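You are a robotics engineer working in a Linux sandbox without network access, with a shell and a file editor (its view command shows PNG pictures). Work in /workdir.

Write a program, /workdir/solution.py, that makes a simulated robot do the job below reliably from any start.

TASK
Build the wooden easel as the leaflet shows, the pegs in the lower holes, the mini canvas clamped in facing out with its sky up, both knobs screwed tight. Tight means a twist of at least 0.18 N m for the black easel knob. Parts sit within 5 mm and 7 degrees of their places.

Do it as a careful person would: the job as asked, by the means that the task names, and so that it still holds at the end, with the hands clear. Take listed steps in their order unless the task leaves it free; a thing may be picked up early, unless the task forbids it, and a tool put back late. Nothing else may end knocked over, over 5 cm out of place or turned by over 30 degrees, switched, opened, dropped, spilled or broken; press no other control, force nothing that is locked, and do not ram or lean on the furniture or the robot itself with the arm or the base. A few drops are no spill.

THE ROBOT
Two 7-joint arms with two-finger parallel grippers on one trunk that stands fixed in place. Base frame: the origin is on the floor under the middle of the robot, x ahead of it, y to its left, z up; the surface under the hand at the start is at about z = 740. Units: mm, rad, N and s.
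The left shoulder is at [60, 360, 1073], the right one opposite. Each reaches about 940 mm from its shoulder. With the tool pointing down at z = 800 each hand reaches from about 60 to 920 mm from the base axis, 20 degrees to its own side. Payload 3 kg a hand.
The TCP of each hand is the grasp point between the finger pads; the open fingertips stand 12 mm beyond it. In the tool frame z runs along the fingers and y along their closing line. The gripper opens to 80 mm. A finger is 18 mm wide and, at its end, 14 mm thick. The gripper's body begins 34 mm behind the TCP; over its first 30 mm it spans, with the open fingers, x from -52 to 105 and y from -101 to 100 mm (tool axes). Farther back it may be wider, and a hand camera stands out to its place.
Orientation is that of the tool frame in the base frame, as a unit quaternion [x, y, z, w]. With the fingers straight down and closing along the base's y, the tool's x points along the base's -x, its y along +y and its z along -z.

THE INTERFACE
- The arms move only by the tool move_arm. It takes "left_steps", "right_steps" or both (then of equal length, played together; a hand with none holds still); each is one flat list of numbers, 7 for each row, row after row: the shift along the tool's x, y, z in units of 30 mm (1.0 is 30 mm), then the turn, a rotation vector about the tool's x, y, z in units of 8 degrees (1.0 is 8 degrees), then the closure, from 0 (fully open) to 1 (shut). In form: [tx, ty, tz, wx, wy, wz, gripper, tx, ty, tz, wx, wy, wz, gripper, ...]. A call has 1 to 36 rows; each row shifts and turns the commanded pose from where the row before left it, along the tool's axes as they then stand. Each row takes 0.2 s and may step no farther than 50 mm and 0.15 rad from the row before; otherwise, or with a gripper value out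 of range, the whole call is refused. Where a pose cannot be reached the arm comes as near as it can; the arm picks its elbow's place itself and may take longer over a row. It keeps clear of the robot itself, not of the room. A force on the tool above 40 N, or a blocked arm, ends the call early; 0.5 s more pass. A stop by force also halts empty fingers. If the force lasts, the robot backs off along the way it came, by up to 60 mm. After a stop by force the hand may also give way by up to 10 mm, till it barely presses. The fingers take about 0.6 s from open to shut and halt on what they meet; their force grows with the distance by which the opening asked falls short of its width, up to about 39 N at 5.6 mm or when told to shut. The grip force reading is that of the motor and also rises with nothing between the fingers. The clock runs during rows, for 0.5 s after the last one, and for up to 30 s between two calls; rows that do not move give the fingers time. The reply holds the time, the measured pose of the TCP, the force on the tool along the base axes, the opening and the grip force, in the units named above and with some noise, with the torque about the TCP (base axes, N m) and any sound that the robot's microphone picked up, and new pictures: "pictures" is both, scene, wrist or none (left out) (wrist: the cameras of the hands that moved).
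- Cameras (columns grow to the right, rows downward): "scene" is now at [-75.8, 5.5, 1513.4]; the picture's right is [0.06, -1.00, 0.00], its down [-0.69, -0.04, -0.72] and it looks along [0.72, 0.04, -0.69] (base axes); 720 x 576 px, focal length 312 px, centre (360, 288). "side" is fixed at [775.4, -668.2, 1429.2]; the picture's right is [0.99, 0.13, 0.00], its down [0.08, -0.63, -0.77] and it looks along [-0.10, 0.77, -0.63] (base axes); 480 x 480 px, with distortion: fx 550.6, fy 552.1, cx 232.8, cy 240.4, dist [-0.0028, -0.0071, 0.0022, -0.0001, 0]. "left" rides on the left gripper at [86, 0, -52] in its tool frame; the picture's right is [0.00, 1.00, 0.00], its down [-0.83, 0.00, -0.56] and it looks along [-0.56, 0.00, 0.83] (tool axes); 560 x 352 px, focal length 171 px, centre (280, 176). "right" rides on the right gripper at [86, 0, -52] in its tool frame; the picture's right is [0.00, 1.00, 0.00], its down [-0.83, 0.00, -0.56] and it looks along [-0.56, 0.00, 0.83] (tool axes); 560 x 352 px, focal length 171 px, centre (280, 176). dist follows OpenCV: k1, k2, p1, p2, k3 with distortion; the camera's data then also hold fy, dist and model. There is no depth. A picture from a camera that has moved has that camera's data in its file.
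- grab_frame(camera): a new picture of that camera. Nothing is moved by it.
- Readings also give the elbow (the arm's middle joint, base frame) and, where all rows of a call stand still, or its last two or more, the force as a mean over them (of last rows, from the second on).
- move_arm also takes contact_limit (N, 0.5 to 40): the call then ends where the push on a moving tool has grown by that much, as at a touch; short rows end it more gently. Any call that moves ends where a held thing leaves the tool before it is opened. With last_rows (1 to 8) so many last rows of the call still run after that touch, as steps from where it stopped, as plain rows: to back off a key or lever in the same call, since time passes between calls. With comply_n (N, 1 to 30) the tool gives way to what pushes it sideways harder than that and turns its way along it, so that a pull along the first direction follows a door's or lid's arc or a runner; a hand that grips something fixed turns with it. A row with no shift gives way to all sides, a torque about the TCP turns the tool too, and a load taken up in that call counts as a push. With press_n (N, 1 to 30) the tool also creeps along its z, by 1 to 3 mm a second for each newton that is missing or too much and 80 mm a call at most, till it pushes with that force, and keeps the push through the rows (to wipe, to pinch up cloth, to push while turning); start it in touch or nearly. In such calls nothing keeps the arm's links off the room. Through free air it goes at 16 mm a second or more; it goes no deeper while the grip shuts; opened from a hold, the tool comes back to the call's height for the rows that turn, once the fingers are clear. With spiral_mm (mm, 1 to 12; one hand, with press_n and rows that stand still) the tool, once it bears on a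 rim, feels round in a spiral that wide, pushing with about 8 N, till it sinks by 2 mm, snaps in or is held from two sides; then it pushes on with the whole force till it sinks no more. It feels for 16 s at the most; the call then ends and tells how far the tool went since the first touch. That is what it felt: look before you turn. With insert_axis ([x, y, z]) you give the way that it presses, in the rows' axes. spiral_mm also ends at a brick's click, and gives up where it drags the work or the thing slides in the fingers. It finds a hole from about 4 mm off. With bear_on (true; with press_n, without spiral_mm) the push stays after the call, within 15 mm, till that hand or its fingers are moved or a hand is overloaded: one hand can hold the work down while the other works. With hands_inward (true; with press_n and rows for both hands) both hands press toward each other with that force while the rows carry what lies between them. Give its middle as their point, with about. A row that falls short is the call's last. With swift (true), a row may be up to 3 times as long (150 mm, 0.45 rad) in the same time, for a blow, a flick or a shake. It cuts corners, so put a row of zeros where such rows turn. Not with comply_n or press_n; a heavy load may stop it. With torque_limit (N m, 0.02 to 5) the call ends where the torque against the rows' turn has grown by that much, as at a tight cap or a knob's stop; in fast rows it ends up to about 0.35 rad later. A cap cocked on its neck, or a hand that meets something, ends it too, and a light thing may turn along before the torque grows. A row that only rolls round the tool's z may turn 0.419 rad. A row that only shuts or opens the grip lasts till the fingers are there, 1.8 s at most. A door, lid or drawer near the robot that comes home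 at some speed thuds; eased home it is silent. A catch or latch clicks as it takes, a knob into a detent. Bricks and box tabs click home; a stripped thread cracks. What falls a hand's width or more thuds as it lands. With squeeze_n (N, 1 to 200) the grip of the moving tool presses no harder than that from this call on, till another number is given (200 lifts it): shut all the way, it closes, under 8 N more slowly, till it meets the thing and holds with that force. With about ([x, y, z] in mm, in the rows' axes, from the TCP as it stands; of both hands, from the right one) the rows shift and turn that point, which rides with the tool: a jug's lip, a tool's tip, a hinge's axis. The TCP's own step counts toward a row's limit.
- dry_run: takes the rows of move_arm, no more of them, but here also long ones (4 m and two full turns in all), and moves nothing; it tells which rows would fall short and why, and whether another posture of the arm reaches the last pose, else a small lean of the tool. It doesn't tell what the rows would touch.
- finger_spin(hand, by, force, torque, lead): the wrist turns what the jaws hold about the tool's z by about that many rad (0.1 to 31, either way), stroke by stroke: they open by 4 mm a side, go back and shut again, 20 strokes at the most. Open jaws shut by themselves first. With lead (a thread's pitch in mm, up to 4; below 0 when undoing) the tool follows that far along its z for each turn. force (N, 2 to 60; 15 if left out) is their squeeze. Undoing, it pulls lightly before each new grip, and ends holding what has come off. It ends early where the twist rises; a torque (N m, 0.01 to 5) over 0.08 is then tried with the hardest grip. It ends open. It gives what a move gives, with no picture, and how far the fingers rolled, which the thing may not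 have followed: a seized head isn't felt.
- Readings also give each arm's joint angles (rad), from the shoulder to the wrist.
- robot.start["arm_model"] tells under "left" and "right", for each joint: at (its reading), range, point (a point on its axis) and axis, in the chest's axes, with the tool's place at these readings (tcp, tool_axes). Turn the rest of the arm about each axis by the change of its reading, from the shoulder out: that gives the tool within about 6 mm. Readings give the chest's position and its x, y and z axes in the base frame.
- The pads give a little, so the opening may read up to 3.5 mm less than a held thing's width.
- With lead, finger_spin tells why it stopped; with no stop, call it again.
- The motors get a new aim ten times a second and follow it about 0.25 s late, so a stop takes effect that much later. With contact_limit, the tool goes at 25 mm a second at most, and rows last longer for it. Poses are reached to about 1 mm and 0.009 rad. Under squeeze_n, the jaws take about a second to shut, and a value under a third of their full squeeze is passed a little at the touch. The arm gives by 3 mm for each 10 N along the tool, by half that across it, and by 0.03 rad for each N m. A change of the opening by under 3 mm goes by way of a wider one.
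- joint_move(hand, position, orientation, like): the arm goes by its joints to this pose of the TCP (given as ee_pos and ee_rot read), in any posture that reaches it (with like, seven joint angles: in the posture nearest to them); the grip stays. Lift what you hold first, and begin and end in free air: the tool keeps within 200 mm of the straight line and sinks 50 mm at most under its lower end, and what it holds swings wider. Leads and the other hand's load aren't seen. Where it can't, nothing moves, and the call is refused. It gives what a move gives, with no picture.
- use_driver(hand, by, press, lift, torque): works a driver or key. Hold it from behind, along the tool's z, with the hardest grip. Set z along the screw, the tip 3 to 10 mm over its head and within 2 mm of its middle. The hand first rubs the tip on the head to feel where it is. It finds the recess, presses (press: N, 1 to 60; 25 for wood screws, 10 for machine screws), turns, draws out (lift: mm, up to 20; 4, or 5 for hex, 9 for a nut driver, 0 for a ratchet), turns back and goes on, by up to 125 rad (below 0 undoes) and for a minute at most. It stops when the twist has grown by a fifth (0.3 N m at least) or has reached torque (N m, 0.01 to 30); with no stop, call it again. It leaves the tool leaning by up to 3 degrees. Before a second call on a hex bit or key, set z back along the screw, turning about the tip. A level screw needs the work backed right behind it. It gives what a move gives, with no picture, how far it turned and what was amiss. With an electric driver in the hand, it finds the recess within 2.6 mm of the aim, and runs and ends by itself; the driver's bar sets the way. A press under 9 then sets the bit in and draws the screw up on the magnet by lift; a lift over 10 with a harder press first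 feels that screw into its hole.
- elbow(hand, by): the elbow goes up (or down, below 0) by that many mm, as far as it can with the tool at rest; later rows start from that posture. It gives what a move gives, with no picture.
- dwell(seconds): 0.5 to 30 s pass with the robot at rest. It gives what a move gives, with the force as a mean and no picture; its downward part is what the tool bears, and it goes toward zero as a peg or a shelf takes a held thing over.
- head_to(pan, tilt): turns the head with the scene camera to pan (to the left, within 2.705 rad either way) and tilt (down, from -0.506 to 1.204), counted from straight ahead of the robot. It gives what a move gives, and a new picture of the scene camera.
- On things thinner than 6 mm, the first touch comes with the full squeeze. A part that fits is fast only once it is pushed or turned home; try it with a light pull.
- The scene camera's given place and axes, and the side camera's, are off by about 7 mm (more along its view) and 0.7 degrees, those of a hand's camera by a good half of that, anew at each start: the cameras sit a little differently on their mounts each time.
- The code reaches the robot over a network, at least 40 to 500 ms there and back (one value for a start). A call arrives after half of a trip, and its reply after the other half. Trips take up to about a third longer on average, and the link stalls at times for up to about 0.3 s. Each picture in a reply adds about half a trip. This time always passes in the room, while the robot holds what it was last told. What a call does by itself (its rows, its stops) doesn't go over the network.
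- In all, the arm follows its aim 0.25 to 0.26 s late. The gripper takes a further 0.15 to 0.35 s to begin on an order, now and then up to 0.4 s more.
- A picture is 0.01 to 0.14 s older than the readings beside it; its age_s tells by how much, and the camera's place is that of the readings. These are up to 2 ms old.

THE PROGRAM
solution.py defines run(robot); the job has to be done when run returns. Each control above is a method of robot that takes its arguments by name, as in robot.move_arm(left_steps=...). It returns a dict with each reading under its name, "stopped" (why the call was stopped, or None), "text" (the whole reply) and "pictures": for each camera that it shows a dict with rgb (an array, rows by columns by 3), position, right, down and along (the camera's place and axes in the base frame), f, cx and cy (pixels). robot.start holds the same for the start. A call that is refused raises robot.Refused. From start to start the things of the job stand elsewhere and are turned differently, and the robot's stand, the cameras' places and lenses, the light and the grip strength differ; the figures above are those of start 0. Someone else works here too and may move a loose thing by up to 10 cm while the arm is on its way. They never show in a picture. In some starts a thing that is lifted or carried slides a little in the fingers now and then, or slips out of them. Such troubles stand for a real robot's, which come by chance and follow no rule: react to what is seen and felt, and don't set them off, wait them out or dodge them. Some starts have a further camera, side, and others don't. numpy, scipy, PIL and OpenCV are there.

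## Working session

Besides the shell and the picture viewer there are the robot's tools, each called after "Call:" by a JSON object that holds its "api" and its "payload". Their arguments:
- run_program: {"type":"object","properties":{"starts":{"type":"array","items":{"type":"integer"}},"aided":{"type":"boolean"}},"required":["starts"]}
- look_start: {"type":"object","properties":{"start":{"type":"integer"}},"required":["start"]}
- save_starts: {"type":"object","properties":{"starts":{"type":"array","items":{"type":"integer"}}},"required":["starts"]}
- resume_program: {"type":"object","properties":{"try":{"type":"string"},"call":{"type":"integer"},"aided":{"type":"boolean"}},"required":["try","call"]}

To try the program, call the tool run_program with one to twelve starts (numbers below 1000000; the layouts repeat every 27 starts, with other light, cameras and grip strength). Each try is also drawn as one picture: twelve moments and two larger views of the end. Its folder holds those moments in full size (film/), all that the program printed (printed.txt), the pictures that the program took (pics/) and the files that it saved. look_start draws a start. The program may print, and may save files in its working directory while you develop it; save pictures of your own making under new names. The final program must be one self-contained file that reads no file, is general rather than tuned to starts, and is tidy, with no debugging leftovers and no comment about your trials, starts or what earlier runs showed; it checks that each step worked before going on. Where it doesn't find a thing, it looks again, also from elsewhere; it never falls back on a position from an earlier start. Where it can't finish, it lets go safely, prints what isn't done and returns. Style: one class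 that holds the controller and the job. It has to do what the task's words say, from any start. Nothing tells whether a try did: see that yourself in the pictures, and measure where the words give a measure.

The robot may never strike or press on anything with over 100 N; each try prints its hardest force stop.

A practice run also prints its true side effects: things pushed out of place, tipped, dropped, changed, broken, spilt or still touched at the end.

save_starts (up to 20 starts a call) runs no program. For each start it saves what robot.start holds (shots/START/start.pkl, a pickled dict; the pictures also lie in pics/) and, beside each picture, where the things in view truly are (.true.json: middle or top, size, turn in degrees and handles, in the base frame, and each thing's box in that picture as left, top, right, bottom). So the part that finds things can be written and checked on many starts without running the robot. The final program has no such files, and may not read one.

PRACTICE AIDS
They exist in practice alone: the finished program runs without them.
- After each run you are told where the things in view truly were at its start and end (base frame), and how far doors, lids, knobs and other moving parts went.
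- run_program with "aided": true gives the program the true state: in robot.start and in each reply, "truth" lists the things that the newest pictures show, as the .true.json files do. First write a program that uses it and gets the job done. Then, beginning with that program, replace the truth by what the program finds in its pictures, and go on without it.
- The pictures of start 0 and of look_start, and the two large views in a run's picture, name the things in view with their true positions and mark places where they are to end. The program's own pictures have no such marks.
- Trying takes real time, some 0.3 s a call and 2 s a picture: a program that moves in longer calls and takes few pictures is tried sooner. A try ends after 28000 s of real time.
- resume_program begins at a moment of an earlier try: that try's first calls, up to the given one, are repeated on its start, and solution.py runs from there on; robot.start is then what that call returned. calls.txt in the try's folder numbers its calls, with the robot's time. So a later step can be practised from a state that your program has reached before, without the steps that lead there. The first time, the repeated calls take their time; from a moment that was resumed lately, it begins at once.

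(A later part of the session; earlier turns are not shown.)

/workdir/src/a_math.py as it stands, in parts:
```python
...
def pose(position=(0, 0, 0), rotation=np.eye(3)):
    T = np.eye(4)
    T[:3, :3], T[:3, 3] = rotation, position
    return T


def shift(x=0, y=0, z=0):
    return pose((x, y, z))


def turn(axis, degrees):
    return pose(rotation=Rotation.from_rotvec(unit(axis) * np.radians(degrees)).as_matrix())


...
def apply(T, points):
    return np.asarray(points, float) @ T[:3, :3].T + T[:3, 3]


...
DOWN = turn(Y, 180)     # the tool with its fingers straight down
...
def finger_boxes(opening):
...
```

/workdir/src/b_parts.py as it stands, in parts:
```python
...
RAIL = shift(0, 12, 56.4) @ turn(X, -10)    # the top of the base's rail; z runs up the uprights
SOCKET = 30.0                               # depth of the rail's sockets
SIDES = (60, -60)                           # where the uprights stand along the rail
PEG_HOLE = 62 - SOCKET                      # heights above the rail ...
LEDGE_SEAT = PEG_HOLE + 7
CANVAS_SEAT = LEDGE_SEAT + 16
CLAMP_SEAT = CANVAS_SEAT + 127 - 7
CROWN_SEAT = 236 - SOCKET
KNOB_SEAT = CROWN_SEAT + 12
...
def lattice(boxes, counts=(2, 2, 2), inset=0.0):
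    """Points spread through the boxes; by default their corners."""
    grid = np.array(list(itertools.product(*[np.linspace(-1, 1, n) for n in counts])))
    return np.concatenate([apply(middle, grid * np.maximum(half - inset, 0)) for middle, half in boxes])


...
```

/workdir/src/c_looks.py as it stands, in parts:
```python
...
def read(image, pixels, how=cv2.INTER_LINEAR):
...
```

View /workdir/v/a.png

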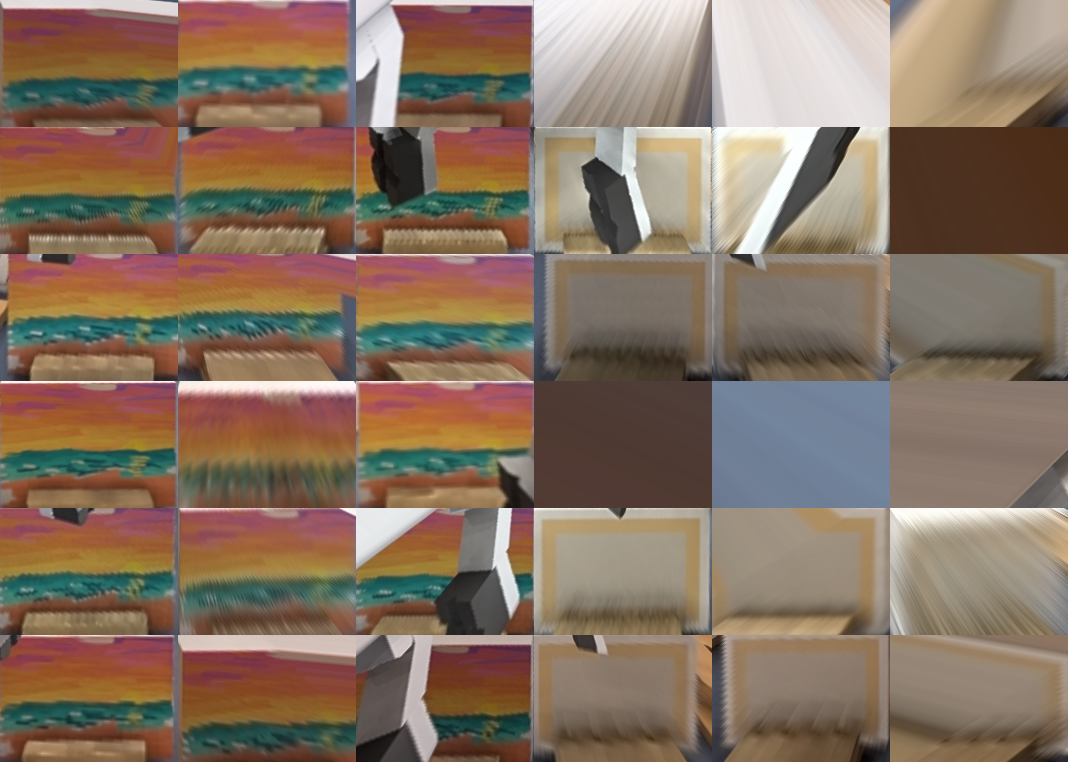

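```bash
cd /workdir && cp -r src src_old4 && cat >> src/b_parts.py <<'EOF'


# ---------------------------------------------------------------- the leaflet's steps

def step(kind, seat, clear, turns=(0,)):
    """A part's seat in the rail's frame, from how far up its z it goes on, and its equivalent turns."""
    return SimpleNamespace(kind=kind, seat=seat, clear=clear, turns=turns)


ROUND = range(0, 360, 30)
STEPS = [
    *[step('upright', shift(x, 0, -SOCKET), 50, (0, 180)) for x in SIDES],
    step('trough', shift(0, -16, 0), 245),
    *[step('peg', shift(x, 20, PEG_HOLE) @ turn(X, 90), 42, ROUND) for x in SIDES],
    step('ledge', shift(0, -9.5, LEDGE_SEAT), 245 - LEDGE_SEAT),
    step('canvas', shift(0, -18, CANVAS_SEAT), 30),
    step('clamp', shift(0, -9.5, CLAMP_SEAT), 245 - CLAMP_SEAT),
    step('crown', shift(0, 0, CROWN_SEAT), 38, (0, 180)),
    *[step('knob', shift(x, 0, KNOB_SEAT), 26, ROUND) for x in SIDES],
]


# ---------------------------------------------------------------- ways to take hold of the parts

def grip(pose, opening, width, cost, lift=45, mode='firm', fits=True):
    """The tool's pose in a part's frame; fits tells whether the part may be fitted from this grip."""
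    return SimpleNamespace(pose=pose, opening=opening, width=width, cost=cost, lift=lift, mode=mode, fits=fits)


def from_above(x, y, floor, roll, tilt):
    """The tool, tilted about its closing line, with its fingertips just above the floor."""
    depth = 12 * np.cos(np.radians(tilt)) + 9 * abs(np.sin(np.radians(tilt)))
    return shift(x, y, floor + depth + 1.4) @ DOWN @ turn(Z, roll) @ turn(Y, tilt)


def across(y, floor, opening, width, places, tilts, frame=np.eye(4), **more):
    """Grips across a part's width, at places along its length."""
    return [grip(frame @ from_above(x, y, floor, roll, tilt), opening, width, 0.6 * abs(x) + abs(tilt), **more)
            for x in places for roll in (0, 180) for tilt in tilts]


def pressing(top, y=0, frame=np.eye(4)):
    """Open fingertips on a part's top, to slide it over the table."""
    corner = [shift(-9 * np.sign(tilt), 0, -12) for tilt in (0, -20, -35, -50)]
    return [grip(frame @ shift(0, y, top) @ DOWN @ turn(Z, roll) @ turn(Y, sign * tilt)
                 @ shift(9 * sign * np.sign(tilt), 0, -12), 40, 40, tilt, 0, 'press')
            for roll in (90, -90) for tilt in (0, 20, 35, 50) for sign in {1, 1 - 2 * bool(tilt)}]


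LYING = [turn(Z, roll) @ shift(-8, 0, 0) @ turn(Y, 90) for roll in (0, 90, 180, 270)]   # an upright's sides
GRIPS = {
    'base': across(0, -27, 62, 39.8, [0], (0, 20, -20, 35, -35), RAIL),
    'upright': [grip(side @ from_above(-112, 0, 0, 180, -28), opening, 15.3, cost)
                for side in LYING for opening, cost in ((30, 0), (22, 15))],
    'trough': across(-31.2, 4, 17, 5.3, (0, 20, -20), (0, 15, -15)),
    'ledge': across(-22.5, 16, 18, 8.8, (0, 20, -20), (0, 15, -15)),
    'clamp': across(0, 6, 64, 52.6, (0, 20, -20), (0, 15, -15, 30, -30)),
    'crown': across(0, 0, 38, 22.9, (0, 30, -30), (0, 20, -20, 35, -35)),
    'canvas': across(0, 107, 34, 15.7, (0, 30, -30), (0, 20, -20, 35, -35, 50, -50)),
    'peg': [grip(shift(z=42) @ DOWN @ turn(Z, roll) @ turn(Y, tilt), 26, 13.2, abs(tilt))
            for roll in range(0, 360, 15) for tilt in (0, 15, -15, 30, -30, 45, -45, -60, -75, -90)],
    'knob': [grip(shift(z=16) @ DOWN @ turn(Z, roll), 40, 26.5, 0) for roll in ROUND],
}
DRAGS = {
    'base': [grip(RAIL @ shift(x, 0, -13) @ turn(X, 10 + lean) @ DOWN @ turn(Z, roll) @ turn(Y, tilt),
                  66, 42, 0.4 * abs(x) + abs(tilt) + 2 * abs(lean + 10), 0, 'soft')
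             for x in (0, 45, -45, 90, -90) for roll in (0, 180) for tilt in (0, 25, -25, 45, -45)
             for lean in (-10, 5, 20, -25)],
    'upright': [each for side in LYING for each in pressing(16, 0, side @ shift(-115))],
    'trough': pressing(14, 10), 'ledge': pressing(16), 'clamp': pressing(23), 'crown': pressing(12),
}
EOF
python - <<'EOF'
import re
p='/workdir/src/b_parts.py'; s=open(p).read()
s=s.replace("    corner = [shift(-9 * np.sign(tilt), 0, -12) for tilt in (0, -20, -35, -50)]\n","")
open(p,'w').write(s)
exec(open('/workdir/src/a_math.py').read()+s)
np.set_printoptions(precision=2,suppress=True)
print(shift(0,0,112)@turn(Y,-90)@shift(0,0,-8)@turn(Z,180)@turn(Y,28))
for r,t in((0,28),(0,-28),(180,28),(180,-28)): print(r,t,(LYING[0]@from_above(-112,0,0,r,t))[:3].tolist())
for g in pressing(12): print(g.cost,apply(g.pose,lattice(finger_boxes(40)))[:,2].min().round(1),g.pose[:3,3])
EOF
```

```text
[[  0.47  -0.    -0.88   8.  ]
 [  0.    -1.     0.     0.  ]
 [ -0.88  -0.    -0.47 112.  ]
 [  0.     0.     0.     1.  ]]
0 28 [[0.4694715627858905, 0.0, -0.8829475928589272, 8.220615179380115], [0.0, 1.0, 0.0, 0.0], [0.8829475928589272, 0.0, 0.4694715627858905, 112.0]]
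0 -28 [[-0.46947156278589114, 0.0, -0.8829475928589268, 8.220615179380115], [0.0, 1.0, 0.0, 0.0], [0.8829475928589268, 0.0, -0.46947156278589114, 112.0]]
180 28 [[0.46947156278589114, 4.2190219295556397e-32, -0.8829475928589268, 8.220615179380115], [1.0812989434095454e-16, -1.0, 5.749368466564468e-17, 0.0], [-0.8829475928589268, -1.2246467991473532e-16, -0.46947156278589114, 112.0]]
180 -28 [[-0.4694715627858905, 4.2190219295556397e-32, -0.8829475928589272, 8.220615179380115], [1.0812989434095454e-16, -1.0, -5.749368466564468e-17, 0.0], [-0.8829475928589272, -1.2246467991473532e-16, 0.4694715627858905, 112.0]]
0 12.0 [-0.  0. 24.]
20 12.0 [-0.    4.35 26.35]
20 12.0 [-0.   -4.35 26.35]
35 12.0 [-0.    0.49 26.99]
35 12.0 [-0.   -0.49 26.99]
50 12.0 [-0.   -3.41 26.61]
50 12.0 [-0.    3.41 26.61]
0 12.0 [-0.  0. 24.]
20 12.0 [-0.   -4.35 26.35]
20 12.0 [-0.    4.35 26.35]
35 12.0 [-0.   -0.49 26.99]
35 12.0 [-0.    0.49 26.99]
50 12.0 [-0.    3.41 26.61]
50 12.0 [-0.   -3.41 26.61]
```

```bash
cd /workdir && sed -i 's/from_above(-112, 0, 0, 180, -28)/from_above(-112, 0, 0, 180, 28)/' src/b_parts.py && tail -30 src/b_parts.py
```

```text
def pressing(top, y=0, frame=np.eye(4)):
    """Open fingertips on a part's top, to slide it over the table."""
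    return [grip(frame @ shift(0, y, top) @ DOWN @ turn(Z, roll) @ turn(Y, sign * tilt)
                 @ shift(9 * sign * np.sign(tilt), 0, -12), 40, 40, tilt, 0, 'press')
            for roll in (90, -90) for tilt in (0, 20, 35, 50) for sign in {1, 1 - 2 * bool(tilt)}]


LYING = [turn(Z, roll) @ shift(-8, 0, 0) @ turn(Y, 90) for roll in (0, 90, 180, 270)]   # an upright's sides
GRIPS = {
    'base': across(0, -27, 62, 39.8, [0], (0, 20, -20, 35, -35), RAIL),
    'upright': [grip(side @ from_above(-112, 0, 0, 180, 28), opening, 15.3, cost)
                for side in LYING for opening, cost in ((30, 0), (22, 15))],
    'trough': across(-31.2, 4, 17, 5.3, (0, 20, -20), (0, 15, -15)),
    'ledge': across(-22.5, 16, 18, 8.8, (0, 20, -20), (0, 15, -15)),
    'clamp': across(0, 6, 64, 52.6, (0, 20, -20), (0, 15, -15, 30, -30)),
    'crown': across(0, 0, 38, 22.9, (0, 30, -30), (0, 20, -20, 35, -35)),
    'canvas': across(0, 107, 34, 15.7, (0, 30, -30), (0, 20, -20, 35, -35, 50, -50)),
    'peg': [grip(shift(z=42) @ DOWN @ turn(Z, roll) @ turn(Y, tilt), 26, 13.2, abs(tilt))
            for roll in range(0, 360, 15) for tilt in (0, 15, -15, 30, -30, 45, -45, -60, -75, -90)],
    'knob': [grip(shift(z=16) @ DOWN @ turn(Z, roll), 40, 26.5, 0) for roll in ROUND],
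}
DRAGS = {
    'base': [grip(RAIL @ shift(x, 0, -13) @ turn(X, 10 + lean) @ DOWN @ turn(Z, roll) @ turn(Y, tilt),
                  66, 42, 0.4 * abs(x) + abs(tilt) + 2 * abs(lean + 10), 0, 'soft')
             for x in (0, 45, -45, 90, -90) for roll in (0, 180) for tilt in (0, 25, -25, 45, -45)
             for lean in (-10, 5, 20, -25)],
    'upright': [each for side in LYING for each in pressing(16, 0, side @ shift(-115))],
    'trough': pressing(14, 10), 'ledge': pressing(16), 'clamp': pressing(23), 'crown': pressing(12),
}
```

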